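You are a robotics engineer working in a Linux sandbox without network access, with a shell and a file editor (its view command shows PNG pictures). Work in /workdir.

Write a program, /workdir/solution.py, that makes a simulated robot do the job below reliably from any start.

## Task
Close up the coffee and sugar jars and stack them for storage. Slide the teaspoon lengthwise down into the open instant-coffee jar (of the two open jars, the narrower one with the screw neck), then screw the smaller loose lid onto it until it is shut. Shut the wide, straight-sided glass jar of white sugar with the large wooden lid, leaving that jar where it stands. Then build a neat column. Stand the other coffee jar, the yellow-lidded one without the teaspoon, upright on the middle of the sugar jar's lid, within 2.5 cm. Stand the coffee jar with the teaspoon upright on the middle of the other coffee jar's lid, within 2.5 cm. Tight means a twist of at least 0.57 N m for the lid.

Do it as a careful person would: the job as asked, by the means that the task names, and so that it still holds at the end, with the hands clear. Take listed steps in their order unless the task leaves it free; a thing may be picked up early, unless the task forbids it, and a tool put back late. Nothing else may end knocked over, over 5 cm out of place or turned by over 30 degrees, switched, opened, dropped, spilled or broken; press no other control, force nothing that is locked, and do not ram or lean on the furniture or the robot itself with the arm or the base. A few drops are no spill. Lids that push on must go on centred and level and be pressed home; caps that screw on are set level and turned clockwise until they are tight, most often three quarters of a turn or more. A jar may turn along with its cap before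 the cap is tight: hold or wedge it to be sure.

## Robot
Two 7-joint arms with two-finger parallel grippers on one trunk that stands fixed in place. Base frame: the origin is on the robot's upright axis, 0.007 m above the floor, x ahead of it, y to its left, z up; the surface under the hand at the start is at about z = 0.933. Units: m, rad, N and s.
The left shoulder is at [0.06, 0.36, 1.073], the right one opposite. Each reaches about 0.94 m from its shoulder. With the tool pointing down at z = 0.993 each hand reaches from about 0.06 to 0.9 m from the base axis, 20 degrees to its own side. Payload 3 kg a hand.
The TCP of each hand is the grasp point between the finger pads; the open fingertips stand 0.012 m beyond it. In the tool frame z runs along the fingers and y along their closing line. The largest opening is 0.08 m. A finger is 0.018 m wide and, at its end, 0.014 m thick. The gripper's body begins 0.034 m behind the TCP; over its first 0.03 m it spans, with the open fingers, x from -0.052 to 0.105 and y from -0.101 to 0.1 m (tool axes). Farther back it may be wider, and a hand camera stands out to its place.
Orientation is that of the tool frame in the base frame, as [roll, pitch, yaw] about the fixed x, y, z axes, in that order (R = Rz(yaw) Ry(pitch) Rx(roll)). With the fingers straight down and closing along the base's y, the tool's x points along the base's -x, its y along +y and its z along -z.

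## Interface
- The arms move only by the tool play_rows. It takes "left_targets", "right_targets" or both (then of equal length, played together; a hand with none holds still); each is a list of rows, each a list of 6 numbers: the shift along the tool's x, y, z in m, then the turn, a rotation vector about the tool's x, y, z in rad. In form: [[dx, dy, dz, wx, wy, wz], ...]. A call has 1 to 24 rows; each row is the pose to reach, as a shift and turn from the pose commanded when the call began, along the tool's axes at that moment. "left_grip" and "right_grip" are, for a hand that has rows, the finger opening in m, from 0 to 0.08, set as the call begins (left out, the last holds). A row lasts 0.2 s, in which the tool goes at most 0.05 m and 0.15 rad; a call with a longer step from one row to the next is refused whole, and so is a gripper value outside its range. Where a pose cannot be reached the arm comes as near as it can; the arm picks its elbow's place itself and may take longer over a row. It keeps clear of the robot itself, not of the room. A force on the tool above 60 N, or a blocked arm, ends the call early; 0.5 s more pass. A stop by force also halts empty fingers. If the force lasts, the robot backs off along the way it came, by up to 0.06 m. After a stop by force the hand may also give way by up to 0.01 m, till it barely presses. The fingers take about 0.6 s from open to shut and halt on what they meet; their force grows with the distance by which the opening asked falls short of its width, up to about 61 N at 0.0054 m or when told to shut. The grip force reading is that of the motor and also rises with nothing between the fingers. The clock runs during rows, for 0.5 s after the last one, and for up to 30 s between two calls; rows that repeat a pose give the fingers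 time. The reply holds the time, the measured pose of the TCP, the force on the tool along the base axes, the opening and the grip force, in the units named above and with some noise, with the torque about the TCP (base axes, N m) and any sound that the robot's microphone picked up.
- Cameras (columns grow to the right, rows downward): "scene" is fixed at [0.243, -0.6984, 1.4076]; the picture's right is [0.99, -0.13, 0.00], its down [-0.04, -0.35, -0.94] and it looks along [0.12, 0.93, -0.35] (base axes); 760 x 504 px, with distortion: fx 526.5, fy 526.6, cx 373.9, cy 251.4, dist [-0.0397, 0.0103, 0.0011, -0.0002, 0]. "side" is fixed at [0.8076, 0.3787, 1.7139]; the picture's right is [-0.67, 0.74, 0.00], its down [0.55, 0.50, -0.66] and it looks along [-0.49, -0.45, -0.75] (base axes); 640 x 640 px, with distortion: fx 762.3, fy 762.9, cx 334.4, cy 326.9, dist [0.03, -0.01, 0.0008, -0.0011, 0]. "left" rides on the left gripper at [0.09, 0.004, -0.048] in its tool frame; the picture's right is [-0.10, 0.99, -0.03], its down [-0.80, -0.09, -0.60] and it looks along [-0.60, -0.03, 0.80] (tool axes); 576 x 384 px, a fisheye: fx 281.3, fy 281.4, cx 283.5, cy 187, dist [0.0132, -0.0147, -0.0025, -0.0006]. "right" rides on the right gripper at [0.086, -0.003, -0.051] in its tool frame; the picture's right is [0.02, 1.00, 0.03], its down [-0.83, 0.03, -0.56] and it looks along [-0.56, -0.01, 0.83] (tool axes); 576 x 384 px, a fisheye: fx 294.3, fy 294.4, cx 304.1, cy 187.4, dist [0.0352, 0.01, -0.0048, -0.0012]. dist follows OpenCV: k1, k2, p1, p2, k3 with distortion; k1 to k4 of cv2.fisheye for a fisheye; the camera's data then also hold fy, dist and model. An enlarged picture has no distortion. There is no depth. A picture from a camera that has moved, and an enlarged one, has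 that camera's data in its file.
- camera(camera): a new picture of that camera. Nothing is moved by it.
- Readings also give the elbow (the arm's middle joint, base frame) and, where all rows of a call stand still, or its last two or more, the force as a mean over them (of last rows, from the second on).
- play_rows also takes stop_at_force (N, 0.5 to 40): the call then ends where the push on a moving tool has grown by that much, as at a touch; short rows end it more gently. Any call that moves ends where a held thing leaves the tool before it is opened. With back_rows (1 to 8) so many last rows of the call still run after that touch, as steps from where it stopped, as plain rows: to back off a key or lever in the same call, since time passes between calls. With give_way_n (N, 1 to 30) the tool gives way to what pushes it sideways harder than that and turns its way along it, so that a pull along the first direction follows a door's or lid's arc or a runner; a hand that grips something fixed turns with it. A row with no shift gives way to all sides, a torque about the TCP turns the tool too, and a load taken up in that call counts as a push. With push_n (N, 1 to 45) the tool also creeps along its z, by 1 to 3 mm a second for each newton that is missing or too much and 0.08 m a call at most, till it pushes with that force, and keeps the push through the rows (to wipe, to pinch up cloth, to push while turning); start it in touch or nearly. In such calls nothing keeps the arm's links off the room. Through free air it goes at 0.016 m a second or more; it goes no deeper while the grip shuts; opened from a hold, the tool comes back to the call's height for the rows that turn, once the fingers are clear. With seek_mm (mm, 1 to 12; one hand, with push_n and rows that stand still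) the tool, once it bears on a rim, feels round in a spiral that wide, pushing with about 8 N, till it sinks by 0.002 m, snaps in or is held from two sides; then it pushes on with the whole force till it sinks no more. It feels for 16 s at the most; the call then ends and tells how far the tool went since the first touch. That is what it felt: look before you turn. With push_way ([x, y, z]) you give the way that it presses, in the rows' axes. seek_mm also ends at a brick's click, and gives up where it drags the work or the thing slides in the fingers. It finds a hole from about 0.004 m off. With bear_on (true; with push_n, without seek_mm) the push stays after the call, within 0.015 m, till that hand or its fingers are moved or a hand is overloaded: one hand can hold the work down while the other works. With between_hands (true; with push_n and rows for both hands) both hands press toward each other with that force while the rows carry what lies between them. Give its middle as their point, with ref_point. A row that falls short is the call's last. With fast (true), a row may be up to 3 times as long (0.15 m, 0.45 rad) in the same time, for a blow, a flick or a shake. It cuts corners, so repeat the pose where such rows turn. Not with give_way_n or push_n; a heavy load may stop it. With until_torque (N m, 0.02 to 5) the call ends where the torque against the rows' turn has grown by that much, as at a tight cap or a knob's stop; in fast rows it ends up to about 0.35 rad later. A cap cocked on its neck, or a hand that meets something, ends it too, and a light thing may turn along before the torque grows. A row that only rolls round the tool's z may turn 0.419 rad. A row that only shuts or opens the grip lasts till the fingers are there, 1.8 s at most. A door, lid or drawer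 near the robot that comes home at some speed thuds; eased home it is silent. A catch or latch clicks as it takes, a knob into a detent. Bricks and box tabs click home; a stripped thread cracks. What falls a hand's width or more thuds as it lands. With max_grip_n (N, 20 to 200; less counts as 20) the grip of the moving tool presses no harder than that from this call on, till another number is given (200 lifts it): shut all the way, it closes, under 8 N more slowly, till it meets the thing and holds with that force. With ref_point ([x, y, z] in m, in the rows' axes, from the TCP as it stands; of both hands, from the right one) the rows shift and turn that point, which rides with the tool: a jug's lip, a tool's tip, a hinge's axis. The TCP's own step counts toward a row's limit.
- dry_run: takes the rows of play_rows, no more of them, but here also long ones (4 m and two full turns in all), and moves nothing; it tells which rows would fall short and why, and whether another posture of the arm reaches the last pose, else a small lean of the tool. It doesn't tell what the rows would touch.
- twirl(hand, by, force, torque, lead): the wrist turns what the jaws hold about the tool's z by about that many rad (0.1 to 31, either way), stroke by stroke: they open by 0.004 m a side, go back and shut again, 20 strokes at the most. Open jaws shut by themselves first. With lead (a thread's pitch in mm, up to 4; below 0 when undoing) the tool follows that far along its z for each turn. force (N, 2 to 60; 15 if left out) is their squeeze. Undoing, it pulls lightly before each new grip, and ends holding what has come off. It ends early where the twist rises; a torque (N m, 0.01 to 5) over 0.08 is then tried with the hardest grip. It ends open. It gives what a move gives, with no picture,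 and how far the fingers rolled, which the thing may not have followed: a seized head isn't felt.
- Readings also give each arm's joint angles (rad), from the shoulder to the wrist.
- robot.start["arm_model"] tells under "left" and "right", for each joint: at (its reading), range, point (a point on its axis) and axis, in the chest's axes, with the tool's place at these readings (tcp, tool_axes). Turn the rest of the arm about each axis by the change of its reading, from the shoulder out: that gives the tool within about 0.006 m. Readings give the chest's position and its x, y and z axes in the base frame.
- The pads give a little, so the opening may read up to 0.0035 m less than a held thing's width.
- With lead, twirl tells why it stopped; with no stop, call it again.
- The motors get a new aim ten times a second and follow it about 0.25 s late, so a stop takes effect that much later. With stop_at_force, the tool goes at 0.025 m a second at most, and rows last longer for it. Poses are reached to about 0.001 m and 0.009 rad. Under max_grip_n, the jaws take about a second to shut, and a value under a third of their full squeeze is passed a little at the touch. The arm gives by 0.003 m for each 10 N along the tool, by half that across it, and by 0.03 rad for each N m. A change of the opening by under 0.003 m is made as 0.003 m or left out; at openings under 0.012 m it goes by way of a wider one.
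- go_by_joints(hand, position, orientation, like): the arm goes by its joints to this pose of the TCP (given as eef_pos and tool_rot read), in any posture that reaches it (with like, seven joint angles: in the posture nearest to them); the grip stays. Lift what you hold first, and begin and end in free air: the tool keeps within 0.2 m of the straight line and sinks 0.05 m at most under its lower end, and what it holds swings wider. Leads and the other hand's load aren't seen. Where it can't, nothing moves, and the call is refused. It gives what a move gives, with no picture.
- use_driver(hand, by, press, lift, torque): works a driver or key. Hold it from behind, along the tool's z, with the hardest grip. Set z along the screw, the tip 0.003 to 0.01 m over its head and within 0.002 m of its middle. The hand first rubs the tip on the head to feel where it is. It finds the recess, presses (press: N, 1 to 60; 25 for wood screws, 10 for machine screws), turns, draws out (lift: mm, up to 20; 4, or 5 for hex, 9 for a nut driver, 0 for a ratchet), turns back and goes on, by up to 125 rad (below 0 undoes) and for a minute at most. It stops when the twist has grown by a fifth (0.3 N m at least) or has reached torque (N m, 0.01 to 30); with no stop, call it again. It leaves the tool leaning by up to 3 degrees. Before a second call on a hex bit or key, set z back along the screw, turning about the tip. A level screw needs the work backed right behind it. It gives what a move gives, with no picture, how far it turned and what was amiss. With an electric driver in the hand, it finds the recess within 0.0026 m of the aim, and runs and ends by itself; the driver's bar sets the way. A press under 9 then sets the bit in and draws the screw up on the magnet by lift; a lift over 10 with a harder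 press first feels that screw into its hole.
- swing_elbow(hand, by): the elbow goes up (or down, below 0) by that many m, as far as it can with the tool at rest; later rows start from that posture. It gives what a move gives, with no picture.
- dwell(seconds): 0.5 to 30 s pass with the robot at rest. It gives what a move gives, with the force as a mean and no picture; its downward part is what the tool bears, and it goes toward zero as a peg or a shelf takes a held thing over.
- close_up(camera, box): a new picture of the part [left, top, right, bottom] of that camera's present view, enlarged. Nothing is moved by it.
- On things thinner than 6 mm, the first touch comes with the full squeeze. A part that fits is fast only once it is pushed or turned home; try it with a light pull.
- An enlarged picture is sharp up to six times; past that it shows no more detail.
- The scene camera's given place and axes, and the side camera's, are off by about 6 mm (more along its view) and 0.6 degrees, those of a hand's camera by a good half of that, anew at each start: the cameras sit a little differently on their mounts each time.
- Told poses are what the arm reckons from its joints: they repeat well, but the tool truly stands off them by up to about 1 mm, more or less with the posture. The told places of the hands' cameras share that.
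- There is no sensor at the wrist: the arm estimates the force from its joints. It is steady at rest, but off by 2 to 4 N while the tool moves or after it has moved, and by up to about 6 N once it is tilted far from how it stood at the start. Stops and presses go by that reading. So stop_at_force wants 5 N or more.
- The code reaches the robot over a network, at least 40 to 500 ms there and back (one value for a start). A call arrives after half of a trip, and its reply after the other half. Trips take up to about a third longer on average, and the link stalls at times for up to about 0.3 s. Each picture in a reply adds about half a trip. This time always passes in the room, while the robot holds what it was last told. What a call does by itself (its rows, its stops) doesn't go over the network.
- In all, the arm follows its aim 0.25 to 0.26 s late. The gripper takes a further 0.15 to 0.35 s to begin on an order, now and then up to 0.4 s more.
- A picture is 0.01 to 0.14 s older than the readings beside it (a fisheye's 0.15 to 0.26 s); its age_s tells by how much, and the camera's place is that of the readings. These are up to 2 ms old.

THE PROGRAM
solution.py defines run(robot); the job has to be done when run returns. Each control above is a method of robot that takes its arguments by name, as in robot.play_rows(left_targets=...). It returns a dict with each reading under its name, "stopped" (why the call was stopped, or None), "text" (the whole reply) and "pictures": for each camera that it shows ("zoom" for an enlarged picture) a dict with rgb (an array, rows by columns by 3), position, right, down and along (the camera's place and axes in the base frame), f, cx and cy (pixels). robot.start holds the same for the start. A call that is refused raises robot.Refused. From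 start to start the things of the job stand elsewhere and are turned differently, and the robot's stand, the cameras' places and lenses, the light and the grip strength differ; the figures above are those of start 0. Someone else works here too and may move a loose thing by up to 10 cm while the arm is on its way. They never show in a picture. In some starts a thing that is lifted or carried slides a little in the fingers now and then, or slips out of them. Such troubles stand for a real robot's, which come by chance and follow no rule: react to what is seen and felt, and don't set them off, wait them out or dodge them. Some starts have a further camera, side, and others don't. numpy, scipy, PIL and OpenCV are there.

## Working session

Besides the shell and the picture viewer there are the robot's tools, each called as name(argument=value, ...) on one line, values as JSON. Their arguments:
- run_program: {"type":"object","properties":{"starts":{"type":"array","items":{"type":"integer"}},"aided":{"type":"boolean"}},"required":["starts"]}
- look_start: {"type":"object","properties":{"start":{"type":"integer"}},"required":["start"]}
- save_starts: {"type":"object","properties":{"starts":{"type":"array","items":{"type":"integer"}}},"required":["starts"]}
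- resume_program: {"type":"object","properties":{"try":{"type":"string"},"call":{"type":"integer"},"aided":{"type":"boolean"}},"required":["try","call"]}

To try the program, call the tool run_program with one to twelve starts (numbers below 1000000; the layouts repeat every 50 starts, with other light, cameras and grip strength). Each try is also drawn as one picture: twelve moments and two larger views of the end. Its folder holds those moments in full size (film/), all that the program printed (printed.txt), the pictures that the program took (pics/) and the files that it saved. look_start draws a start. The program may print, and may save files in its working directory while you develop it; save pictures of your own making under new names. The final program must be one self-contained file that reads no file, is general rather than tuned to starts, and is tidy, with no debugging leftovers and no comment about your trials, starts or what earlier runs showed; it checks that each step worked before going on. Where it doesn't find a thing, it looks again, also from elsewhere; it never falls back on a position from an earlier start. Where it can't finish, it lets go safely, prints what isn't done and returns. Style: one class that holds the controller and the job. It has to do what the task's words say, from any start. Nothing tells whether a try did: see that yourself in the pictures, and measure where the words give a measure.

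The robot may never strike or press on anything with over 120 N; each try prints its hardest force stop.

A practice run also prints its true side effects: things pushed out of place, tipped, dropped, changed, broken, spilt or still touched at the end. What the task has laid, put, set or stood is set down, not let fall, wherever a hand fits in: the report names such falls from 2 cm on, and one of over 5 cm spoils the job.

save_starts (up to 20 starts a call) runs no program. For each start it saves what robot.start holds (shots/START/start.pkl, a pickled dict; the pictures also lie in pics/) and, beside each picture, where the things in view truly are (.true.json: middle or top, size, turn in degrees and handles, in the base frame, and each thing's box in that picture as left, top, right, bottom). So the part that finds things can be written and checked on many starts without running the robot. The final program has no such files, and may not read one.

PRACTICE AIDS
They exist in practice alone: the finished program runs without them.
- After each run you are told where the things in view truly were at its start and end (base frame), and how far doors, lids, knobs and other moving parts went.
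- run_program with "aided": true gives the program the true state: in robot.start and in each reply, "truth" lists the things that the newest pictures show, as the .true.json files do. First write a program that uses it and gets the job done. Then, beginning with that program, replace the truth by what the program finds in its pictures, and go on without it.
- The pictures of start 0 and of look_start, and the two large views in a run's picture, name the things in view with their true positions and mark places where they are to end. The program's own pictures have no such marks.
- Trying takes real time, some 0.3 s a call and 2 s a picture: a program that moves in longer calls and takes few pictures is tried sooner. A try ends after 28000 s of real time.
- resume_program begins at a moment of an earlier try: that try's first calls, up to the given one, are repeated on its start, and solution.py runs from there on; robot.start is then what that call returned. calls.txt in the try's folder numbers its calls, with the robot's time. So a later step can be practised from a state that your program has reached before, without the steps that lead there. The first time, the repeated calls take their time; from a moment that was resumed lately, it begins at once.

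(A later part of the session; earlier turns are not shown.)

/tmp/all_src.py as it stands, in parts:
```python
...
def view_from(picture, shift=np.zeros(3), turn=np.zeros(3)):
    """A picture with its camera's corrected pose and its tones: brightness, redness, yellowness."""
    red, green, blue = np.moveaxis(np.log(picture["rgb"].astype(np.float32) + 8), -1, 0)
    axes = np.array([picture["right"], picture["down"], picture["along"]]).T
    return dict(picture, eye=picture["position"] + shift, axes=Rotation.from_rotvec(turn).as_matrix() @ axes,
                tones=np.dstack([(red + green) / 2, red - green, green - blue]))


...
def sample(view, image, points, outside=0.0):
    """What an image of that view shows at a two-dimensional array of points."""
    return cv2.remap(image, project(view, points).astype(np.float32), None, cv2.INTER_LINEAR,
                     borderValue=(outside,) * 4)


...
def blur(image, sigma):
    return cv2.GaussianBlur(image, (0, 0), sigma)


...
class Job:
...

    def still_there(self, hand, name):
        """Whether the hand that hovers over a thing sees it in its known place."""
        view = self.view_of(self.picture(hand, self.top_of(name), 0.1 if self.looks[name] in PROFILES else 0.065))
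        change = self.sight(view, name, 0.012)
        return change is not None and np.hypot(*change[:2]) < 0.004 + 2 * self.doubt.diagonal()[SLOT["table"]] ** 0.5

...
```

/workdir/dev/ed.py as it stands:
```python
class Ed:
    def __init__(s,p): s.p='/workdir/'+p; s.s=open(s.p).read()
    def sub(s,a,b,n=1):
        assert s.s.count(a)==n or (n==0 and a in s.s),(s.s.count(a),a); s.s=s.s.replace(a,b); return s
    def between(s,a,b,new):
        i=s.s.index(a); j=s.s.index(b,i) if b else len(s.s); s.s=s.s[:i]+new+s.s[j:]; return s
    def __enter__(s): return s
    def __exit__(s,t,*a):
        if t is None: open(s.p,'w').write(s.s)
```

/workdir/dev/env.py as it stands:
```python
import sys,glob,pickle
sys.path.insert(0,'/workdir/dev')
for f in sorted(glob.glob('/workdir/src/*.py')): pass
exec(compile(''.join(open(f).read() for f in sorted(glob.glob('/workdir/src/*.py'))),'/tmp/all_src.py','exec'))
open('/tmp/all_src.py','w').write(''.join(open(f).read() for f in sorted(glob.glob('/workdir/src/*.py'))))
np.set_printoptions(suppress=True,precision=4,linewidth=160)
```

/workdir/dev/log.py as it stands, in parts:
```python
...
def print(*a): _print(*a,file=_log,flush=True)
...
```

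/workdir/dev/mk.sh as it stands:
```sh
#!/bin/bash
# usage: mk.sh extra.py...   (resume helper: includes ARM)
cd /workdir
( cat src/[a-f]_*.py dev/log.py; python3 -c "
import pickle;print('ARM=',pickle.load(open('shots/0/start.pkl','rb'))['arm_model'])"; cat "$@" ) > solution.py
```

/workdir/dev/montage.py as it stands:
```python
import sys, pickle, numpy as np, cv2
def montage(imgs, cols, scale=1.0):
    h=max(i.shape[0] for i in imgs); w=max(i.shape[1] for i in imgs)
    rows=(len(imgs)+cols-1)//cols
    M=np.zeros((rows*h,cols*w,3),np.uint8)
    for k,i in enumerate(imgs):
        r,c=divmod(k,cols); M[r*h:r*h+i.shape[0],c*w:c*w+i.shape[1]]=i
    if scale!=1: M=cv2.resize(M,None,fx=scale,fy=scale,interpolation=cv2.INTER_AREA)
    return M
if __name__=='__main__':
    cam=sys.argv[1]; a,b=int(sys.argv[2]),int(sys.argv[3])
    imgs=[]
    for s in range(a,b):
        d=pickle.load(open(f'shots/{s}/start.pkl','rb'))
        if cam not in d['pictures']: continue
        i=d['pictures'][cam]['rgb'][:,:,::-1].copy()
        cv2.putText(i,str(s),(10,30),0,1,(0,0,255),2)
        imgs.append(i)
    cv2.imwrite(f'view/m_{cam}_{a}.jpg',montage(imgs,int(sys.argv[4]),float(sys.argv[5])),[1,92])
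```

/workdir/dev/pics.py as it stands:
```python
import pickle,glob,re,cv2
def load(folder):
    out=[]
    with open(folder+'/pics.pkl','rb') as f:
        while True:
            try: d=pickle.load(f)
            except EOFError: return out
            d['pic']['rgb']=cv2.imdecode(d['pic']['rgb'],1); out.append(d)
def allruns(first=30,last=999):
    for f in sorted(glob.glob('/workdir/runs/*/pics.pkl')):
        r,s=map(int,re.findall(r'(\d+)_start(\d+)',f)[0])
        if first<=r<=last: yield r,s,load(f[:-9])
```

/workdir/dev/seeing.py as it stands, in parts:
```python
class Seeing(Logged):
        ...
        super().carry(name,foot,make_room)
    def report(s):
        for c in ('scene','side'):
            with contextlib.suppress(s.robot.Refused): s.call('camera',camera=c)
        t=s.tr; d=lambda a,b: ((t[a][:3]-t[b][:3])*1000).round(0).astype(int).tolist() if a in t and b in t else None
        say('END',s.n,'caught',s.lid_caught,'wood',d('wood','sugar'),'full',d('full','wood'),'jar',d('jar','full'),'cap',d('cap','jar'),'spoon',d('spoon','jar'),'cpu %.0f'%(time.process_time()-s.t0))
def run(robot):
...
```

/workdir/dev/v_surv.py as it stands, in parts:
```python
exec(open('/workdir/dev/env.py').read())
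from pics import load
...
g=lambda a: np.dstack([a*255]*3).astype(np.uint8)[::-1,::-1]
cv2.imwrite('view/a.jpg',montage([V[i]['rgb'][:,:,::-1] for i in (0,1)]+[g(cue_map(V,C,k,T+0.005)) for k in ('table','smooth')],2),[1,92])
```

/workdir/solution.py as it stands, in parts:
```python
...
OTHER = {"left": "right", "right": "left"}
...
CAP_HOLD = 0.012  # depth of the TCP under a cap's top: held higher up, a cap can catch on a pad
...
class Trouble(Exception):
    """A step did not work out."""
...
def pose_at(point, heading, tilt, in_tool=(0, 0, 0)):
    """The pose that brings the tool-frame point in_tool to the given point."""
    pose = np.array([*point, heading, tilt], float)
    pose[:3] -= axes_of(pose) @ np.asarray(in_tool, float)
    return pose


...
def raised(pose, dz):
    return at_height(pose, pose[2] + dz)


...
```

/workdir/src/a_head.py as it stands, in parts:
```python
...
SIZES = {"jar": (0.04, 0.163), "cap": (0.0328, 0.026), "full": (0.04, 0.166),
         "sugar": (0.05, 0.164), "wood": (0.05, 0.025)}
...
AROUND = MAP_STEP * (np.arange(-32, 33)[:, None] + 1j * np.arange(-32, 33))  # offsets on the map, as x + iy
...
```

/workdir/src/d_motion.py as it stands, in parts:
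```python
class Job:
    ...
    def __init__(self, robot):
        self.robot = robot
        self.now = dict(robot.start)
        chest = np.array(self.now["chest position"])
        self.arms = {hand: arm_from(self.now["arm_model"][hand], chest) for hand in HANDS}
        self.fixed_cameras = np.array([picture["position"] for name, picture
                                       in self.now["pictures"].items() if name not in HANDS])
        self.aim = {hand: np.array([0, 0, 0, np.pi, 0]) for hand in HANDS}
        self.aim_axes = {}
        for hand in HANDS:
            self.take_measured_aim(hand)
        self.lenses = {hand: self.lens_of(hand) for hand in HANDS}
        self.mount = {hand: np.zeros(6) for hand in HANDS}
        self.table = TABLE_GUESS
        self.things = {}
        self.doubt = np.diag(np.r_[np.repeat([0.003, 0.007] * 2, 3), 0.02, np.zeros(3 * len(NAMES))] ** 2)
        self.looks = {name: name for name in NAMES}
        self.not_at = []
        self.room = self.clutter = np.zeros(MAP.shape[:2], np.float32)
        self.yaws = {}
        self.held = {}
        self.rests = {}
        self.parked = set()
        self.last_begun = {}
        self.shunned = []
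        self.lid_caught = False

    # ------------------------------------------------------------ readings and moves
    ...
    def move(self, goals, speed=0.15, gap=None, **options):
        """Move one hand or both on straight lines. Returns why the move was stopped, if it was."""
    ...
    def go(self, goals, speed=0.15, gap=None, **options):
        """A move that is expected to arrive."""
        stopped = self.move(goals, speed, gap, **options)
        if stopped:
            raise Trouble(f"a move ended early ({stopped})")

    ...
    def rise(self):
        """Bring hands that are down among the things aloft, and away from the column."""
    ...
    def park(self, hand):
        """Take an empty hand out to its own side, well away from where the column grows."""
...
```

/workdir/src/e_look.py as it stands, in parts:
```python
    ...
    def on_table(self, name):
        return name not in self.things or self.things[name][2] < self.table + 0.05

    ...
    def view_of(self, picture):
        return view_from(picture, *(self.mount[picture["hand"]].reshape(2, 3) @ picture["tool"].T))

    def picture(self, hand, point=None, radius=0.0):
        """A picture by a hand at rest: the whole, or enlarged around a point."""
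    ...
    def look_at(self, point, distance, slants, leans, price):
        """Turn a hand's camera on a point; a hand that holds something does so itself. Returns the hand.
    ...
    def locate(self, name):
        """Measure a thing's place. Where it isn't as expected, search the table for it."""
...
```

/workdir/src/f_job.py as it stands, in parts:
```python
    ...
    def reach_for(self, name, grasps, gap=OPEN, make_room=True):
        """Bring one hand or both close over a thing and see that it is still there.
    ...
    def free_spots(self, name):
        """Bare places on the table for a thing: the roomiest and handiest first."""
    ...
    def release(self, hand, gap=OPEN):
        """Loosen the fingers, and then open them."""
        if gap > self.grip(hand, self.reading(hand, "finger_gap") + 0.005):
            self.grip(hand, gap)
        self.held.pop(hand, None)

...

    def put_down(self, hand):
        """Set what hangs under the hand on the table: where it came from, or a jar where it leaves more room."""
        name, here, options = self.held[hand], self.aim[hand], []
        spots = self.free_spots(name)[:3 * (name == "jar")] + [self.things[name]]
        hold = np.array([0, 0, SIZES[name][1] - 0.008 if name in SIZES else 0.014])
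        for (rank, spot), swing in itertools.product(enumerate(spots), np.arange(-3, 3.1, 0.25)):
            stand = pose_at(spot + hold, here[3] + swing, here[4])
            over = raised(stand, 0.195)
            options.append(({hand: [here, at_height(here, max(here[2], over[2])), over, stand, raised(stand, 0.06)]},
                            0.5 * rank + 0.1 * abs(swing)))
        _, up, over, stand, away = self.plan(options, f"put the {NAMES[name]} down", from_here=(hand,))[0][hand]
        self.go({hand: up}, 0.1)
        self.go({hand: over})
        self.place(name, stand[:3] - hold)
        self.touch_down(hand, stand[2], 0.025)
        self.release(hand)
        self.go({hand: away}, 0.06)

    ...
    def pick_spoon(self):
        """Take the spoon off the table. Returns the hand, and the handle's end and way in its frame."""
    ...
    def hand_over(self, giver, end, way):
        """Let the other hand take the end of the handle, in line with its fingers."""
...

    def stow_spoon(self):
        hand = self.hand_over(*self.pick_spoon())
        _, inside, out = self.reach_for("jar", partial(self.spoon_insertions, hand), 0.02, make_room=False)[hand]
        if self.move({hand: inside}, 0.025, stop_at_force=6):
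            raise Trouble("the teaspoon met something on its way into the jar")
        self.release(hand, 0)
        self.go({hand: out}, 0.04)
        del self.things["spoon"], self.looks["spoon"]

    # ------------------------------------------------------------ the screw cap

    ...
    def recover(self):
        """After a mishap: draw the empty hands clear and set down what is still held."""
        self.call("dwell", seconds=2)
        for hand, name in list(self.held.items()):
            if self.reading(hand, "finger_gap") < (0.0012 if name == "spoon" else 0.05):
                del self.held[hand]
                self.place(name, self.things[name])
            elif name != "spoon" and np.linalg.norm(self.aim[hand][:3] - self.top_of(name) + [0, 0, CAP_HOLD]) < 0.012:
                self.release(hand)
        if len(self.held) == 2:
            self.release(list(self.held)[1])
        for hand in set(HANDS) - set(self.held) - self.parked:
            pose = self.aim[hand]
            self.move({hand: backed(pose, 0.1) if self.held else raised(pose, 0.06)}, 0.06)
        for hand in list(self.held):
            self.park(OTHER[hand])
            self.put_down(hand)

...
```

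```bash
cd /workdir && cat > dev/v_hang.py <<'EOF'
exec(open('/workdir/dev/env.py').read())
from pics import load
from montage import montage
ims=[]
for f in sys.argv[1:]:
    D=load('runs/'+f); i=[i for i,d in enumerate(D) if d['tag']=='taken'][-1]
    h=[d for d in D[i:] if d['tag']=='still_there'][0]
    after=[d for d in D[i:] if d['name']=='jar' and d['tag']=='inspect' and d['n']>h['n']][:2]
    for d in [D[i],h]+after:
        im=d['pic']['rgb'][:,:,::-1]
        if im.shape[1]>im.shape[0]*1.2: im=im[20:300,150:430]
        im=cv2.resize(im,(300,300),interpolation=cv2.INTER_AREA); cv2.putText(im,f"{f[9:]} {d['n']} {d['tag'][:7]}",(2,14),0,0.5,(255,0,0),1); ims.append(im)
cv2.imwrite('view/a.jpg',montage(ims,4),[1,90])
EOF
python3 dev/v_hang.py 038_start11 038_start25 038_start28 035_start0
```

```text
(no output)
```

View /workdir/view/a.jpg

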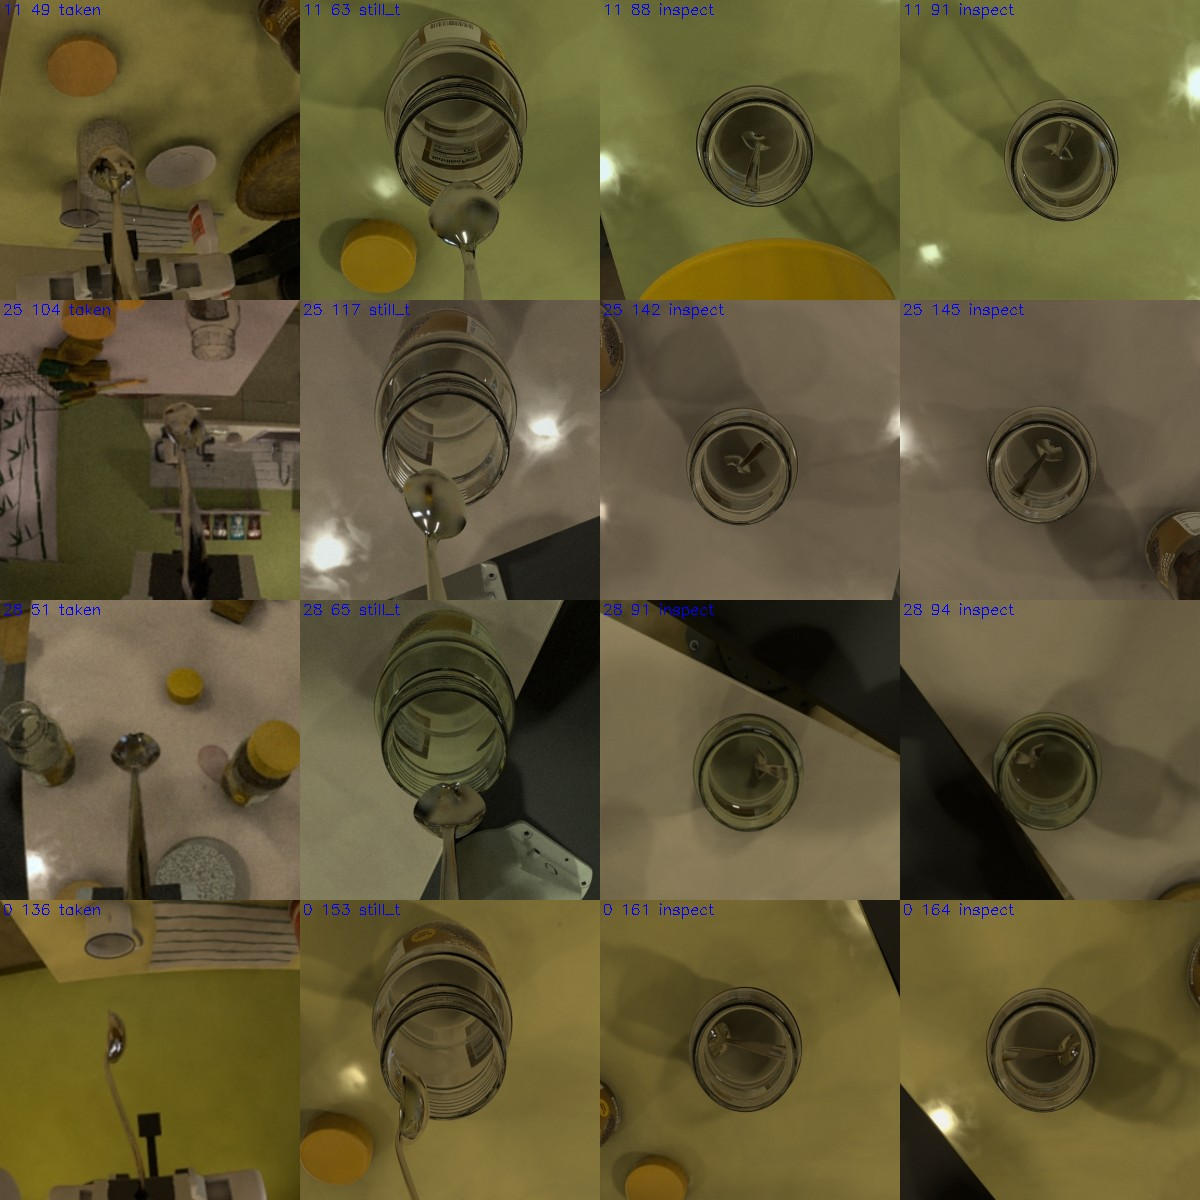

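```bash
cd /workdir && cat > dev/t_in.py <<'EOF'
exec(open('/workdir/dev/env.py').read())
from pics import allruns
def busy(view,foot):
    grid=np.dstack([AROUND.real,AROUND.imag,0*AROUND.real])/4
    floor=foot+grid
    mouth=floor+(view['eye']-floor)*SIZES['jar'][1]/(view['eye'][2]-foot[2])
    inside=(np.linalg.norm(grid,axis=2)<0.022)&(np.linalg.norm((mouth-foot)[...,:2],axis=2)<0.022)
    px=np.linalg.norm(foot-view['eye'])/view['f']
    im=sample(view,blur(view['tones'][...,0],0.0006/px),floor)
    return np.percentile(np.abs(im-blur(im,3))[inside],92) if inside.sum()>50 else -1, inside.mean()
out=[]
for r,s,D in allruns(35,38):
    a=[];b=[]
    for d in D:
        if d['tag']=='inspect' and d['name']=='jar' and d['looks']['jar']=='jar':
            v=view_from(d['pic'],*(d['mount'][d['pic']['hand']].reshape(2,3)@d['pic']['tool'].T))
            x,n=busy(v,d['things']['jar']); (a if 'spoon' in d['things'] else b).append('%.0f'%(x*1000)+('*' if n<0.3 else ''))
    if a: out.append(f"{s}: {' '.join(a[:2])} > {' '.join(b[:4])}")
print(' | '.join(out))
EOF
python3 dev/t_in.py
```

```text
0: 13 15 > 103 114 138 149 | 10: 13 16 > 170 153 187 189 | 11: 128 23 > 182 194 | 12: 105 19 > 175 165 | 13: 68 70 > 183 152 | 14: 34 39 > 157 153 183 175 | 15: 64 19 > 184 178 | 17: 16 20 > 216 192 | 19: 116 156 > 191 172 | 11: 132 21 > 178 169 | 15: 59 19 > 177 181 | 16: 20 23 > 102 108 | 20: 85 14 > 141 141 | 21: 40 30 > 136 147 | 22: 132 36 > 140 157 150 125 | 23: 23 24 > 119 86 | 24: 103 26 > 176 144 | 25: 125 126 > 240 201 | 26: 158 21 > 202 221 229 212 | 28: 101 34 > 121 155
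```

```bash
cd /workdir && cat > /tmp/e.py <<'EOF'
import sys; sys.path.insert(0,'/workdir/dev')
from ed import Ed
with Ed('src/e_look.py') as e:
    e.s+='''
    def spoon_in_jar(self):
        """Whether, from two sides, something shows against the plain floor of the open jar."""
        foot, around = self.things["jar"], AROUND / 4
        for side in (0.0, np.pi):
            hand = self.look_at(foot, 0.385, (0.05,), (0.28, 0.5), lambda heading: 1 + np.sin(heading - side))
            view = self.view_of(self.picture(hand, foot, 0.13))
            floor = sample(view, blur(view["tones"][..., 0], 0.0016 * view["f"]),
                           foot + np.dstack([around.real, around.imag, np.zeros(around.shape)]))
            self.floor(np.percentile(np.abs(floor - blur(floor, 3))[abs(around) < 0.022], 92))
            if np.percentile(np.abs(floor - blur(floor, 3))[abs(around) < 0.022], 92) < 0.055:
                return False
        return True
'''
with Ed('src/d_motion.py') as e:
    e.sub('        self.lid_caught = False\n','        self.spoon_offered = False\n        self.lid_caught = False\n')
with Ed('src/f_job.py') as e:
    e.between('    def stow_spoon(','    # ------------------------------------------------------------ the screw cap','''    def insert_spoon(self):
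        hand = self.hand_over(*self.pick_spoon())
        self.spoon_offered = True
        _, inside, out = self.reach_for("jar", partial(self.spoon_insertions, hand), 0.02, make_room=False)[hand]
        self.move({hand: inside}, 0.025, stop_at_force=6)
        if self.aim[hand][2] > inside[2] + 0.03:
            raise Trouble("the teaspoon met something on its way into the jar")
        self.release(hand, 0)
        self.go({hand: out}, 0.04)

    def stow_spoon(self):
        if not (self.spoon_offered and self.spoon_in_jar()):
            self.insert_spoon()
            if not self.spoon_in_jar():
                self.locate("jar")
                raise Trouble("the teaspoon does not show in the jar")
        del self.things["spoon"], self.looks["spoon"]

''')
    e.between('    def put_down(','''        hold = np.array''','''    def put_down(self, hand):
        """Set what hangs under the hand on the table: where there is most room, or where it came from."""
        name, here, options = self.held[hand], self.aim[hand], []
        spots = self.free_spots(name)[:3] + [np.r_[self.things[name][:2], self.table]] * self.on_table(name)
''')
    e.sub('pose_at(spot + hold, here[3] + swing, here[4])','pose_at(spot + hold, here[3] + swing, 0.76 if name == "spoon" else here[4])')
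    e.sub('SIZES[name][1] - 0.008 if name in SIZES','SIZES[name][1] - CAP_HOLD if name in SIZES')
    e.sub('''            self.park(OTHER[hand])
            self.put_down(hand)''','''            self.move({hand: raised(self.aim[hand], 0.03)}, 0.05)
            self.park(OTHER[hand])
            self.rise()
            self.put_down(hand)''')
with Ed('src/e_look.py') as e:
    e.sub('return name not in self.things or self.things[name][2] < self.table + 0.05','return name not in self.things or bool(self.things[name][2] < self.table + 0.05)')
with Ed('dev/seeing.py') as e:
    e.sub('    def report(s):','''    def floor(s,v): s.floors=getattr(s,'floors',[])+[int(v*1000)]
    def report(s):''')
    e.sub("'cpu %.0f'%(time.process_time()-s.t0))","'floor',getattr(s,'floors',0))")
EOF
python3 /tmp/e.py; dev/mk.sh dev/seeing.py && python3 -m py_compile solution.py && echo ok
```

```text
ok
```

run_program(starts=[27,29,30,31,32,33,34,35,36,37,38,39], aided=true)

```text
start 27: the program ran to its end; ended at 804 s after 361 calls; force stops 0; side effects: none; picture: runs/040_start27/film.png
truly, at the start (base frame, m): teaspoon middle [0.215, 0.151, 0.948], turned 126.0 degrees; coffee jar top [0.328, 0.119, 0.945], turned 102.0 degrees; coffee jar middle [0.328, 0.119, 1.023], turned 102.0 degrees; glass storage jar middle [0.448, -0.202, 1.023], turned -144.0 degrees; coffee jar middle [0.493, 0.096, 1.023], turned -142.0 degrees; lid middle [0.281, -0.189, 0.954], turned -85.0 degrees; lid middle [0.493, 0.096, 1.095], turned -142.0 degrees; lid middle [0.479, 0.199, 0.954], turned -91.0 degrees; badly stained scouring sponge middle [0.614, 0.411, 0.962]; spray bottle trigger middle [0.725, -0.478, 1.167], turned to -0.0 degrees (shut 0.0, open 20.0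)
truly, at the end (base frame, m): teaspoon middle [0.443, -0.21, 1.355], turned -89.0 degrees; coffee jar top [0.444, -0.207, 1.292], turned 123.0 degrees; coffee jar middle [0.444, -0.207, 1.369], turned 123.0 degrees; glass storage jar middle [0.449, -0.202, 1.023], turned -144.0 degrees; coffee jar middle [0.448, -0.207, 1.203], turned -140.0 degrees; lid middle [0.449, -0.202, 1.108], turned -85.0 degrees; lid middle [0.448, -0.207, 1.275], turned -140.0 degrees; enamel mug middle [0.399, -0.578, 0.981], turned -67.0 degrees; lid middle [0.444, -0.207, 1.441], turned 53.0 degrees
truly, parts that move: spray bottle trigger turns from 0 (shut) to 20 (open) degrees: -0 at the start, -0 to -0 on the way, -0 at the end
Trouble 140 while tightening the cap: a move ended early (stopped in row 6 (left hand): the held thing left the tool; the commanded pose is now the measured one)
  drag 202 [0.28 0.04]
The job is done.
END 361 caught True wood [0, 0, 85] full [-1, -5, 95] jar [-4, 0, 166] cap [0, 0, 72] spoon [-1, -3, -14] floor [172, 201]

start 29: the program ran to its end; ended at 867 s after 442 calls; force stops 0; side effects: none; picture: runs/040_start29/film.png
truly, at the start (base frame, m): teaspoon middle [0.297, 0.029, 0.952], turned -8.0 degrees; coffee jar top [0.269, 0.121, 0.948], turned -54.0 degrees; coffee jar middle [0.269, 0.121, 1.026], turned -54.0 degrees; glass storage jar middle [0.498, -0.097, 1.026], turned 128.0 degrees; coffee jar middle [0.553, 0.094, 1.026], turned -45.0 degrees; lid middle [0.331, -0.099, 0.957], turned -82.0 degrees; lid middle [0.553, 0.094, 1.098], turned -45.0 degrees; lid middle [0.515, 0.287, 0.957], turned -94.0 degrees
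truly, at the end (base frame, m): teaspoon middle [0.5, -0.096, 1.357], turned -57.0 degrees; coffee jar top [0.499, -0.093, 1.294], turned -116.0 degrees; coffee jar middle [0.499, -0.093, 1.372], turned -116.0 degrees; glass storage jar middle [0.498, -0.097, 1.026], turned 128.0 degrees; coffee jar middle [0.499, -0.097, 1.205], turned -45.0 degrees; lid middle [0.498, -0.097, 1.111], turned -81.0 degrees; lid middle [0.499, -0.097, 1.277], turned -45.0 degrees; enamel mug middle [0.37, -0.481, 0.984], turned -70.0 degrees; lid middle [0.499, -0.093, 1.444], turned -90.0 degrees
truly, parts that move: spray bottle trigger turns from 0 (shut) to 20 (open) degrees: -0 at the start, -0 to -0 on the way, -0 at the end
Trouble 57 while putting the teaspoon into the coffee jar: the left arm found no way to its pose
  survey 101 7 wo 0.35/0.09 ca 0.70/0.10 fu 0.63/0.02 su 0.53/0.19 ja 0.11/0.04 sp 1.00/0.26 []
  moved 111 spoon [ 80. -13.   0.] yaw -2 tilt 17 hands [1.05, 0.07]
  there? 113 spoon False [ -10.    -8.8 -151.4] q 0.04 true err -81.9 14.9 5.1 yaw 2.3
  survey 144 7 wo 0.35/0.08 ca 0.69/0.10 fu 0.63/0.02 su 0.54/0.20 ja 0.12/0.05 sp 0.99/0.34 []
  drag 281 [0.38 0.1 ]
  slide 421 jar l [-4. -1. -1.] tilt 2 h 0.37
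The job is done.
END 442 caught True wood [0, 0, 85] full [1, 0, 94] jar [0, 4, 167] cap [0, 0, 72] spoon [1, -3, -15] floor [207, 204]

start 30: the program ran to its end; ended at 784 s after 373 calls; force stops 0; side effects: none; picture: runs/040_start30/film.png
truly, at the start (base frame, m): teaspoon middle [0.3, 0.015, 0.944], turned 64.0 degrees; coffee jar top [0.381, 0.168, 0.941], turned -118.0 degrees; coffee jar middle [0.381, 0.168, 1.019], turned -118.0 degrees; glass storage jar middle [0.446, -0.295, 1.019], turned 55.0 degrees; coffee jar middle [0.575, 0.086, 1.019], turned 61.0 degrees; lid middle [0.358, -0.133, 0.95], turned -82.0 degrees; lid middle [0.575, 0.086, 1.091], turned 61.0 degrees; lid middle [0.529, 0.257, 0.95], turned -80.0 degrees
truly, at the end (base frame, m): teaspoon middle [0.452, -0.302, 1.35], turned 0.0 degrees; coffee jar top [0.448, -0.304, 1.287], turned -154.0 degrees; coffee jar middle [0.448, -0.304, 1.364], turned -154.0 degrees; glass storage jar middle [0.446, -0.295, 1.019], turned 55.0 degrees; coffee jar middle [0.447, -0.295, 1.198], turned 21.0 degrees; lid middle [0.446, -0.295, 1.104], turned -81.0 degrees; lid middle [0.447, -0.295, 1.27], turned 21.0 degrees; lid middle [0.448, -0.305, 1.436], turned -134.0 degrees; enamel mug middle [0.448, -0.533, 0.977], turned -60.0 degrees
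truly, parts that move: spray bottle trigger turns from 0 (shut) to 20 (open) degrees: -0 at the start, -0 to -0 on the way, -0 at the end
  there? 48 spoon False [-5.5 -0.4 54.3] q 0.17 true err 1.3 0.3 -0.1 yaw 0.2
  slide 88 spoon l [-4. -1. -0.] tilt 94 h 0.27
  drag 188 [ 0.38 -0.04]
Trouble 280 while standing the full coffee jar on the sugar jar: a move ended early (stopped in row 4 (right hand): the held thing left the tool; the commanded pose is now the measured one)
  slide 360 jar r [0. 6. 0.] tilt 0 h 0.35
The job is done.
END 373 caught True wood [0, 0, 85] full [1, 0, 94] jar [1, -9, 166] cap [0, -1, 72] spoon [4, 2, -14] floor [149, 177]

start 31: the program ran to its end; ended at 719 s after 371 calls; force stops 0; side effects: none; picture: runs/040_start31/film.png
truly, at the start (base frame, m): teaspoon middle [0.395, 0.031, 0.951], turned -118.0 degrees; coffee jar top [0.421, 0.164, 0.948], turned -173.0 degrees; coffee jar middle [0.421, 0.164, 1.026], turned -173.0 degrees; glass storage jar middle [0.53, -0.138, 1.026], turned 120.0 degrees; coffee jar middle [0.564, 0.007, 1.026], turned -108.0 degrees; lid middle [0.296, -0.168, 0.957], turned -93.0 degrees; lid middle [0.564, 0.007, 1.098], turned -108.0 degrees
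truly, at the end (base frame, m): teaspoon middle [0.531, -0.14, 1.358], turned -10.0 degrees; coffee jar top [0.528, -0.138, 1.294], turned 173.0 degrees; coffee jar middle [0.528, -0.138, 1.372], turned 173.0 degrees; glass storage jar middle [0.53, -0.138, 1.026], turned 120.0 degrees; coffee jar middle [0.53, -0.139, 1.205], turned -109.0 degrees; lid middle [0.53, -0.138, 1.111], turned -93.0 degrees; lid middle [0.53, -0.139, 1.277], turned -109.0 degrees; lid middle [0.528, -0.138, 1.444], turned 105.0 degrees; spray bottle trigger middle [0.697, -0.51, 1.169], turned to -0.0 degrees (shut 0.0, open 20.0); enamel mug middle [0.35, -0.496, 0.984], turned -110.0 degrees
truly, parts that move: spray bottle trigger turns from 0 (shut) to 20 (open) degrees: -0 at the start, -0 to -0 on the way, -0 at the end
  shift 99 jar [0.36 0.4 ]
  drag 213 [0.34 0.  ]
  slide 356 jar l [-1.  5.  0.] tilt 0 h 0.34
The job is done.
END 371 caught True wood [0, 0, 85] full [0, -1, 94] jar [-2, 1, 167] cap [0, 0, 72] spoon [3, -2, -14] floor [133, 125]

start 32: the program ran to its end; ended at 573 s after 313 calls; force stops 0; side effects: none; picture: runs/040_start32/film.png
truly, at the start (base frame, m): teaspoon middle [0.356, 0.023, 0.937], turned 106.0 degrees; coffee jar top [0.486, 0.11, 0.934], turned -104.0 degrees; coffee jar middle [0.486, 0.11, 1.012], turned -104.0 degrees; glass storage jar middle [0.578, -0.137, 1.012], turned 54.0 degrees; coffee jar middle [0.591, -0.007, 1.012], turned 21.0 degrees; lid middle [0.355, -0.147, 0.943], turned -85.0 degrees; lid middle [0.591, -0.007, 1.084], turned 21.0 degrees; lid middle [0.555, 0.241, 0.943], turned -81.0 degrees
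truly, at the end (base frame, m): teaspoon middle [0.575, -0.14, 1.343], turned -98.0 degrees; coffee jar top [0.575, -0.136, 1.28], turned -159.0 degrees; coffee jar middle [0.575, -0.136, 1.358], turned -159.0 degrees; glass storage jar middle [0.578, -0.137, 1.012], turned 54.0 degrees; coffee jar middle [0.577, -0.137, 1.191], turned 20.0 degrees; lid middle [0.578, -0.137, 1.097], turned -89.0 degrees; lid middle [0.577, -0.137, 1.263], turned 20.0 degrees; lid middle [0.575, -0.136, 1.43], turned -68.0 degrees; enamel mug middle [0.461, -0.464, 0.97], turned -127.0 degrees
truly, parts that move: spray bottle trigger turns from 0 (shut) to 20 (open) degrees: -0 at the start, -0 to -0 on the way, -0 at the end
The job is done.
END 313 caught True wood [0, 0, 85] full [-1, 0, 94] jar [-2, 1, 167] cap [0, 0, 72] spoon [0, -4, -15] floor [172, 193]

start 33: the program ran to its end; ended at 709 s after 340 calls; force stops 0; side effects: none; picture: runs/040_start33/film.png
truly, at the start (base frame, m): teaspoon middle [0.286, 0.071, 0.938], turned 179.0 degrees; coffee jar top [0.449, 0.231, 0.935], turned -25.0 degrees; coffee jar middle [0.449, 0.231, 1.012], turned -25.0 degrees; glass storage jar middle [0.534, -0.138, 1.013], turned -133.0 degrees; coffee jar middle [0.564, 0.073, 1.012], turned -7.0 degrees; lid middle [0.329, -0.127, 0.944], turned -94.0 degrees; lid middle [0.564, 0.073, 1.084], turned -7.0 degrees; spray bottle trigger middle [0.727, -0.48, 1.156], turned to -0.0 degrees (shut 0.0, open 20.0); saucer middle [0.557, -0.286, 0.941], turned -55.0 degrees
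truly, at the end (base frame, m): teaspoon middle [0.531, -0.143, 1.344], turned -117.0 degrees; coffee jar top [0.534, -0.14, 1.281], turned -175.0 degrees; coffee jar middle [0.534, -0.14, 1.358], turned -175.0 degrees; glass storage jar middle [0.534, -0.138, 1.013], turned -133.0 degrees; coffee jar middle [0.533, -0.138, 1.192], turned -6.0 degrees; lid middle [0.534, -0.138, 1.098], turned -94.0 degrees; lid middle [0.533, -0.138, 1.264], turned -6.0 degrees; lid middle [0.534, -0.14, 1.43], turned 1.0 degrees; enamel mug middle [0.38, -0.495, 0.971], turned -120.0 degrees; spray bottle trigger middle [0.727, -0.48, 1.156], turned to -0.0 degrees (shut 0.0, open 20.0)
truly, parts that move: spray bottle trigger turns from 0 (shut) to 20 (open) degrees: -0 at the start, -0 to -0 on the way, -0 at the end
  shift 96 jar [0.38 0.4 ]
The job is done.
END 340 caught True wood [0, 0, 85] full [-1, 0, 94] jar [1, -2, 166] cap [0, 0, 72] spoon [-3, -3, -14] floor [183, 169]

start 34: the program ran to its end; ended at 665 s after 305 calls; force stops 0; side effects: none; picture: runs/040_start34/film.png
truly, at the start (base frame, m): teaspoon middle [0.302, 0.194, 0.944], turned -72.0 degrees; coffee jar top [0.406, 0.061, 0.941], turned -57.0 degrees; coffee jar middle [0.406, 0.061, 1.018], turned -57.0 degrees; glass storage jar middle [0.549, -0.183, 1.019], turned -2.0 degrees; coffee jar middle [0.565, 0.05, 1.018], turned 84.0 degrees; lid middle [0.368, -0.158, 0.95], turned -80.0 degrees; lid middle [0.565, 0.05, 1.09], turned 84.0 degrees
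truly, at the end (base frame, m): teaspoon middle [0.549, -0.185, 1.35], turned -150.0 degrees; coffee jar top [0.552, -0.182, 1.287], turned -62.0 degrees; coffee jar middle [0.552, -0.182, 1.364], turned -62.0 degrees; glass storage jar middle [0.549, -0.183, 1.019], turned -2.0 degrees; coffee jar middle [0.548, -0.183, 1.198], turned 85.0 degrees; lid middle [0.549, -0.183, 1.104], turned -81.0 degrees; lid middle [0.548, -0.183, 1.27], turned 85.0 degrees; lid middle [0.552, -0.182, 1.436], turned -76.0 degrees; enamel mug middle [0.438, -0.568, 0.977], turned -91.0 degrees
truly, parts that move: spray bottle trigger turns from 0 (shut) to 20 (open) degrees: -0 at the start, -0 to -0 on the way, -0 at the end
The job is done.
END 305 caught True wood [0, 0, 85] full [-1, 0, 94] jar [4, 1, 166] cap [0, 0, 72] spoon [-3, -3, -14] floor [170, 167]

start 35: the program ran to its end; ended at 928 s after 400 calls; force stops 0; side effects: none; picture: runs/040_start35/film.png
truly, at the start (base frame, m): teaspoon middle [0.367, -0.05, 0.939], turned 47.0 degrees; coffee jar top [0.302, 0.104, 0.936], turned 145.0 degrees; coffee jar middle [0.302, 0.104, 1.013], turned 145.0 degrees; glass storage jar middle [0.337, -0.387, 1.014], turned 78.0 degrees; coffee jar middle [0.541, -0.157, 1.013], turned 34.0 degrees; lid middle [0.306, -0.224, 0.944], turned -91.0 degrees; lid middle [0.541, -0.157, 1.085], turned 34.0 degrees; lid middle [0.542, 0.132, 0.945], turned -90.0 degrees
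truly, at the end (base frame, m): teaspoon middle [0.337, -0.385, 1.345], turned 60.0 degrees; coffee jar top [0.336, -0.389, 1.281], turned 89.0 degrees; coffee jar middle [0.336, -0.389, 1.359], turned 89.0 degrees; glass storage jar middle [0.337, -0.387, 1.014], turned 78.0 degrees; coffee jar middle [0.337, -0.387, 1.192], turned 35.0 degrees; lid middle [0.337, -0.387, 1.098], turned -90.0 degrees; lid middle [0.337, -0.387, 1.264], turned 35.0 degrees; lid middle [0.336, -0.389, 1.431], turned -44.0 degrees; enamel mug middle [0.28, -0.576, 0.972], turned -51.0 degrees
truly, parts that move: spray bottle trigger turns from 0 (shut) to 20 (open) degrees: -0 at the start, -0 to -0 on the way, -0 at the end
  moved 42 spoon [-62.  57.   0.] yaw 1 tilt 13 hands [0.71, 0.07]
  moved 43 spoon [-4.  4.  0.] yaw 1 tilt 5 hands [0.67, 0.11]
  there? 44 spoon False [  3.9 -11.9  11.4] q 0.05 true err 66.1 -59.9 2.7 yaw -1.8
  survey 76 7 wo 0.41/0.20 ca 0.75/0.09 fu 0.60/0.05 su 0.41/0.23 ja 0.12/0.04 sp 0.98/0.35 []
  shift 82 jar [0.36 0.4 ]
  drag 244 [ 0.34 -0.04]
The job is done.
END 400 caught True wood [0, 0, 84] full [0, 0, 94] jar [-1, -2, 167] cap [0, 0, 72] spoon [1, 4, -14] floor [201, 192]

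start 36: the program ran to its end; ended at 867 s after 436 calls; force stops 0; side effects: coffee jar/cap was dropped, not set down; picture: runs/040_start36/film.png
truly, at the start (base frame, m): teaspoon middle [0.224, 0.199, 0.948], turned 113.0 degrees; coffee jar top [0.272, 0.021, 0.944], turned -84.0 degrees; coffee jar middle [0.272, 0.021, 1.022], turned -84.0 degrees; glass storage jar middle [0.364, -0.264, 1.022], turned 16.0 degrees; coffee jar middle [0.503, -0.036, 1.022], turned -126.0 degrees; lid middle [0.275, -0.106, 0.953], turned -95.0 degrees; lid middle [0.503, -0.036, 1.094], turned -126.0 degrees; spray bottle trigger middle [0.702, -0.434, 1.166], turned to -0.0 degrees (shut 0.0, open 20.0); spray bottle middle [0.714, -0.47, 1.076], turned -71.0 degrees; saucer middle [0.565, -0.315, 0.951], turned -139.0 degrees
truly, at the end (base frame, m): coffee jar top [0.366, -0.271, 1.29], turned 174.0 degrees; coffee jar middle [0.366, -0.271, 1.368], turned 174.0 degrees; glass storage jar middle [0.364, -0.264, 1.022], turned 15.0 degrees; coffee jar middle [0.365, -0.27, 1.201], turned 77.0 degrees; lid middle [0.364, -0.264, 1.107], turned -95.0 degrees; lid middle [0.365, -0.27, 1.273], turned 77.0 degrees; lid middle [0.366, -0.271, 1.44], turned -124.0 degrees; enamel mug middle [0.361, -0.491, 0.98], turned -112.0 degrees
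truly, parts that move: spray bottle trigger turns from 0 (shut) to 20 (open) degrees: -0 at the start, -0 to -0 on the way, -0 at the end
  slide 52 spoon r [4. 1. 6.] tilt 49 h 0.33
  drag 179 [0.34 0.02]
Trouble 271 while standing the full coffee jar on the sugar jar: a move ended early (stopped in row 4 (right hand): the held thing left the tool; the commanded pose is now the measured one)
  survey 310 7 jafu 0.62/0.10 fu 0.10/0.08 fufa 0.97/0.22 []
Trouble 346 while standing the full coffee jar on the sugar jar: a move ended early (stopped in row 5 (left hand): the held thing left the tool; the commanded pose is now the measured one)
The job is done.
END 436 caught True wood [0, 0, 85] full [1, -6, 94] jar [1, -1, 167] cap [0, 0, 72] spoon [1, 2, -15] floor [181, 179]

start 37: the program ran to its end; ended at 758 s after 379 calls; force stops 0; side effects: none; picture: runs/040_start37/film.png
truly, at the start (base frame, m): teaspoon middle [0.233, 0.105, 0.954], turned -159.0 degrees; coffee jar top [0.359, 0.147, 0.951], turned -95.0 degrees; coffee jar middle [0.359, 0.147, 1.028], turned -95.0 degrees; glass storage jar middle [0.456, -0.115, 1.029], turned -106.0 degrees; coffee jar middle [0.5, 0.105, 1.028], turned -6.0 degrees; lid middle [0.273, -0.18, 0.959], turned -83.0 degrees; lid middle [0.5, 0.105, 1.1], turned -6.0 degrees; lid middle [0.469, 0.21, 0.96], turned -88.0 degrees; spray bottle trigger middle [0.708, -0.476, 1.172], turned to -0.0 degrees (shut 0.0, open 20.0)
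truly, at the end (base frame, m): teaspoon middle [0.45, -0.109, 1.36], turned 118.0 degrees; coffee jar top [0.452, -0.112, 1.296], turned 178.0 degrees; coffee jar middle [0.452, -0.112, 1.374], turned 178.0 degrees; glass storage jar middle [0.456, -0.115, 1.029], turned -106.0 degrees; coffee jar middle [0.456, -0.115, 1.208], turned -4.0 degrees; lid middle [0.456, -0.115, 1.113], turned -82.0 degrees; lid middle [0.456, -0.115, 1.279], turned -4.0 degrees; lid middle [0.452, -0.112, 1.446], turned 46.0 degrees; spray bottle trigger middle [0.708, -0.476, 1.172], turned to -0.0 degrees (shut 0.0, open 20.0); enamel mug middle [0.3, -0.495, 0.987], turned -101.0 degrees
truly, parts that move: spray bottle trigger turns from 0 (shut) to 20 (open) degrees: -0 at the start, -0 to -0 on the way, -0 at the end
  drag 194 [ 0.3 -0.3]
  drag 219 [ 0.34 -0.26]
  slide 362 jar l [-1.  4. -2.] tilt 1 h 0.34
  slide 363 jar l [-0.  4. -0.] tilt 0 h 0.34
The job is done.
END 379 caught True wood [0, 0, 84] full [0, 0, 95] jar [-4, 3, 166] cap [0, 0, 72] spoon [-2, 3, -14] floor [137, 142]

start 38: the program ran to its end; ended at 689 s after 307 calls; force stops 0; side effects: none; picture: runs/040_start38/film.png
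truly, at the start (base frame, m): teaspoon middle [0.342, 0.046, 0.953], turned 132.0 degrees; coffee jar top [0.358, 0.274, 0.95], turned -75.0 degrees; coffee jar middle [0.358, 0.274, 1.028], turned -75.0 degrees; glass storage jar middle [0.543, -0.168, 1.028], turned 96.0 degrees; coffee jar middle [0.564, -0.013, 1.028], turned -112.0 degrees; lid middle [0.337, -0.187, 0.959], turned -88.0 degrees; lid middle [0.564, -0.013, 1.1], turned -112.0 degrees
truly, at the end (base frame, m): teaspoon middle [0.544, -0.168, 1.36], turned -3.0 degrees; coffee jar top [0.54, -0.167, 1.297], turned -121.0 degrees; coffee jar middle [0.54, -0.167, 1.374], turned -121.0 degrees; glass storage jar middle [0.543, -0.168, 1.028], turned 96.0 degrees; coffee jar middle [0.544, -0.168, 1.208], turned -112.0 degrees; lid middle [0.543, -0.168, 1.113], turned -87.0 degrees; lid middle [0.544, -0.168, 1.28], turned -112.0 degrees; lid middle [0.54, -0.167, 1.446], turned -74.0 degrees; enamel mug middle [0.422, -0.56, 0.986], turned -134.0 degrees
truly, parts that move: spray bottle trigger turns from 0 (shut) to 20 (open) degrees: -0 at the start, -0 to -0 on the way, -0 at the end
The job is done.
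END 307 caught True wood [0, 0, 85] full [1, 0, 95] jar [-4, 1, 166] cap [0, 0, 72] spoon [4, -1, -14] floor [182, 175]

start 39: the program ran to its end; ended at 815 s after 409 calls; force stops 0; side effects: none; picture: runs/040_start39/film.png
truly, at the start (base frame, m): teaspoon middle [0.32, -0.066, 0.948], turned -142.0 degrees; coffee jar top [0.4, 0.156, 0.945], turned 129.0 degrees; coffee jar middle [0.4, 0.156, 1.022], turned 129.0 degrees; glass storage jar middle [0.398, -0.333, 1.023], turned 78.0 degrees; coffee jar middle [0.582, -0.047, 1.022], turned -64.0 degrees; lid middle [0.323, -0.196, 0.954], turned -96.0 degrees; lid middle [0.582, -0.047, 1.094], turned -64.0 degrees
truly, at the end (base frame, m): teaspoon middle [0.395, -0.334, 1.354], turned -138.0 degrees; coffee jar top [0.397, -0.334, 1.291], turned 22.0 degrees; coffee jar middle [0.397, -0.334, 1.368], turned 22.0 degrees; glass storage jar middle [0.398, -0.333, 1.023], turned 78.0 degrees; coffee jar middle [0.397, -0.335, 1.202], turned -63.0 degrees; lid middle [0.398, -0.333, 1.108], turned -95.0 degrees; lid middle [0.397, -0.335, 1.274], turned -63.0 degrees; lid middle [0.397, -0.334, 1.44], turned -159.0 degrees
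truly, parts that move: spray bottle trigger turns from 0 (shut) to 20 (open) degrees: -0 at the start, -0 to -0 on the way, -0 at the end
   68 heard: thud
Trouble 68 while putting the teaspoon into the coffee jar: the right arm was stopped (stopped (right hand): the held thing left the tool; the commanded pose is now the measured one)
  survey 106 7 wo 0.40/0.14 ca 0.79/0.14 fu 0.64/0.04 su 0.33/0.07 ja 0.18/0.03 sp 0.97/0.12 []
  slide 143 spoon r [-5.  1.  1.] tilt 90 h 0.24
  drag 250 [ 0.3  -0.04]
The job is done.
END 409 caught True wood [0, 0, 85] full [-1, -2, 94] jar [0, 1, 166] cap [0, 0, 72] spoon [-2, 0, -14] floor [23, 186, 158]
```

```bash
cd /workdir; ls; wc -l src/*.py; cat dev/mk.sh; cat dev/seg.sh; ls runs | tail -15
```

```text
__pycache__
dev
log.txt
pics
runs
shots
solution.py
src
start0
view
  147 src/a_head.py
  104 src/b_arm.py
  219 src/c_vision.py
  308 src/d_motion.py
  194 src/e_look.py
  522 src/f_job.py
    4 src/g_run.py
 1498 total
#!/bin/bash
# usage: mk.sh extra.py...   (resume helper: includes ARM)
cd /workdir
( cat src/[a-f]_*.py dev/log.py; python3 -c "
import pickle;print('ARM=',pickle.load(open('shots/0/start.pkl','rb'))['arm_model'])"; cat "$@" ) > solution.py
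#!/bin/bash
# seg.sh run from to [grep -v pattern]
sed -n "/^$2 /,/^$3 /p" /workdir/runs/$1/log.txt | grep -v "dwell\|close_${4:+\|$4}" | sed 's/play_r//; s/stopped in //; s/the commanded.*//; s/the force on the tool changed by as much as was asked/touch/' | tr -s ' ' | cut -c1-200
038_start27
038_start28
039_start10
040_start27
040_start29
040_start30
040_start31
040_start32
040_start33
040_start34
040_start35
040_start36
040_start37
040_start38
040_start39
```

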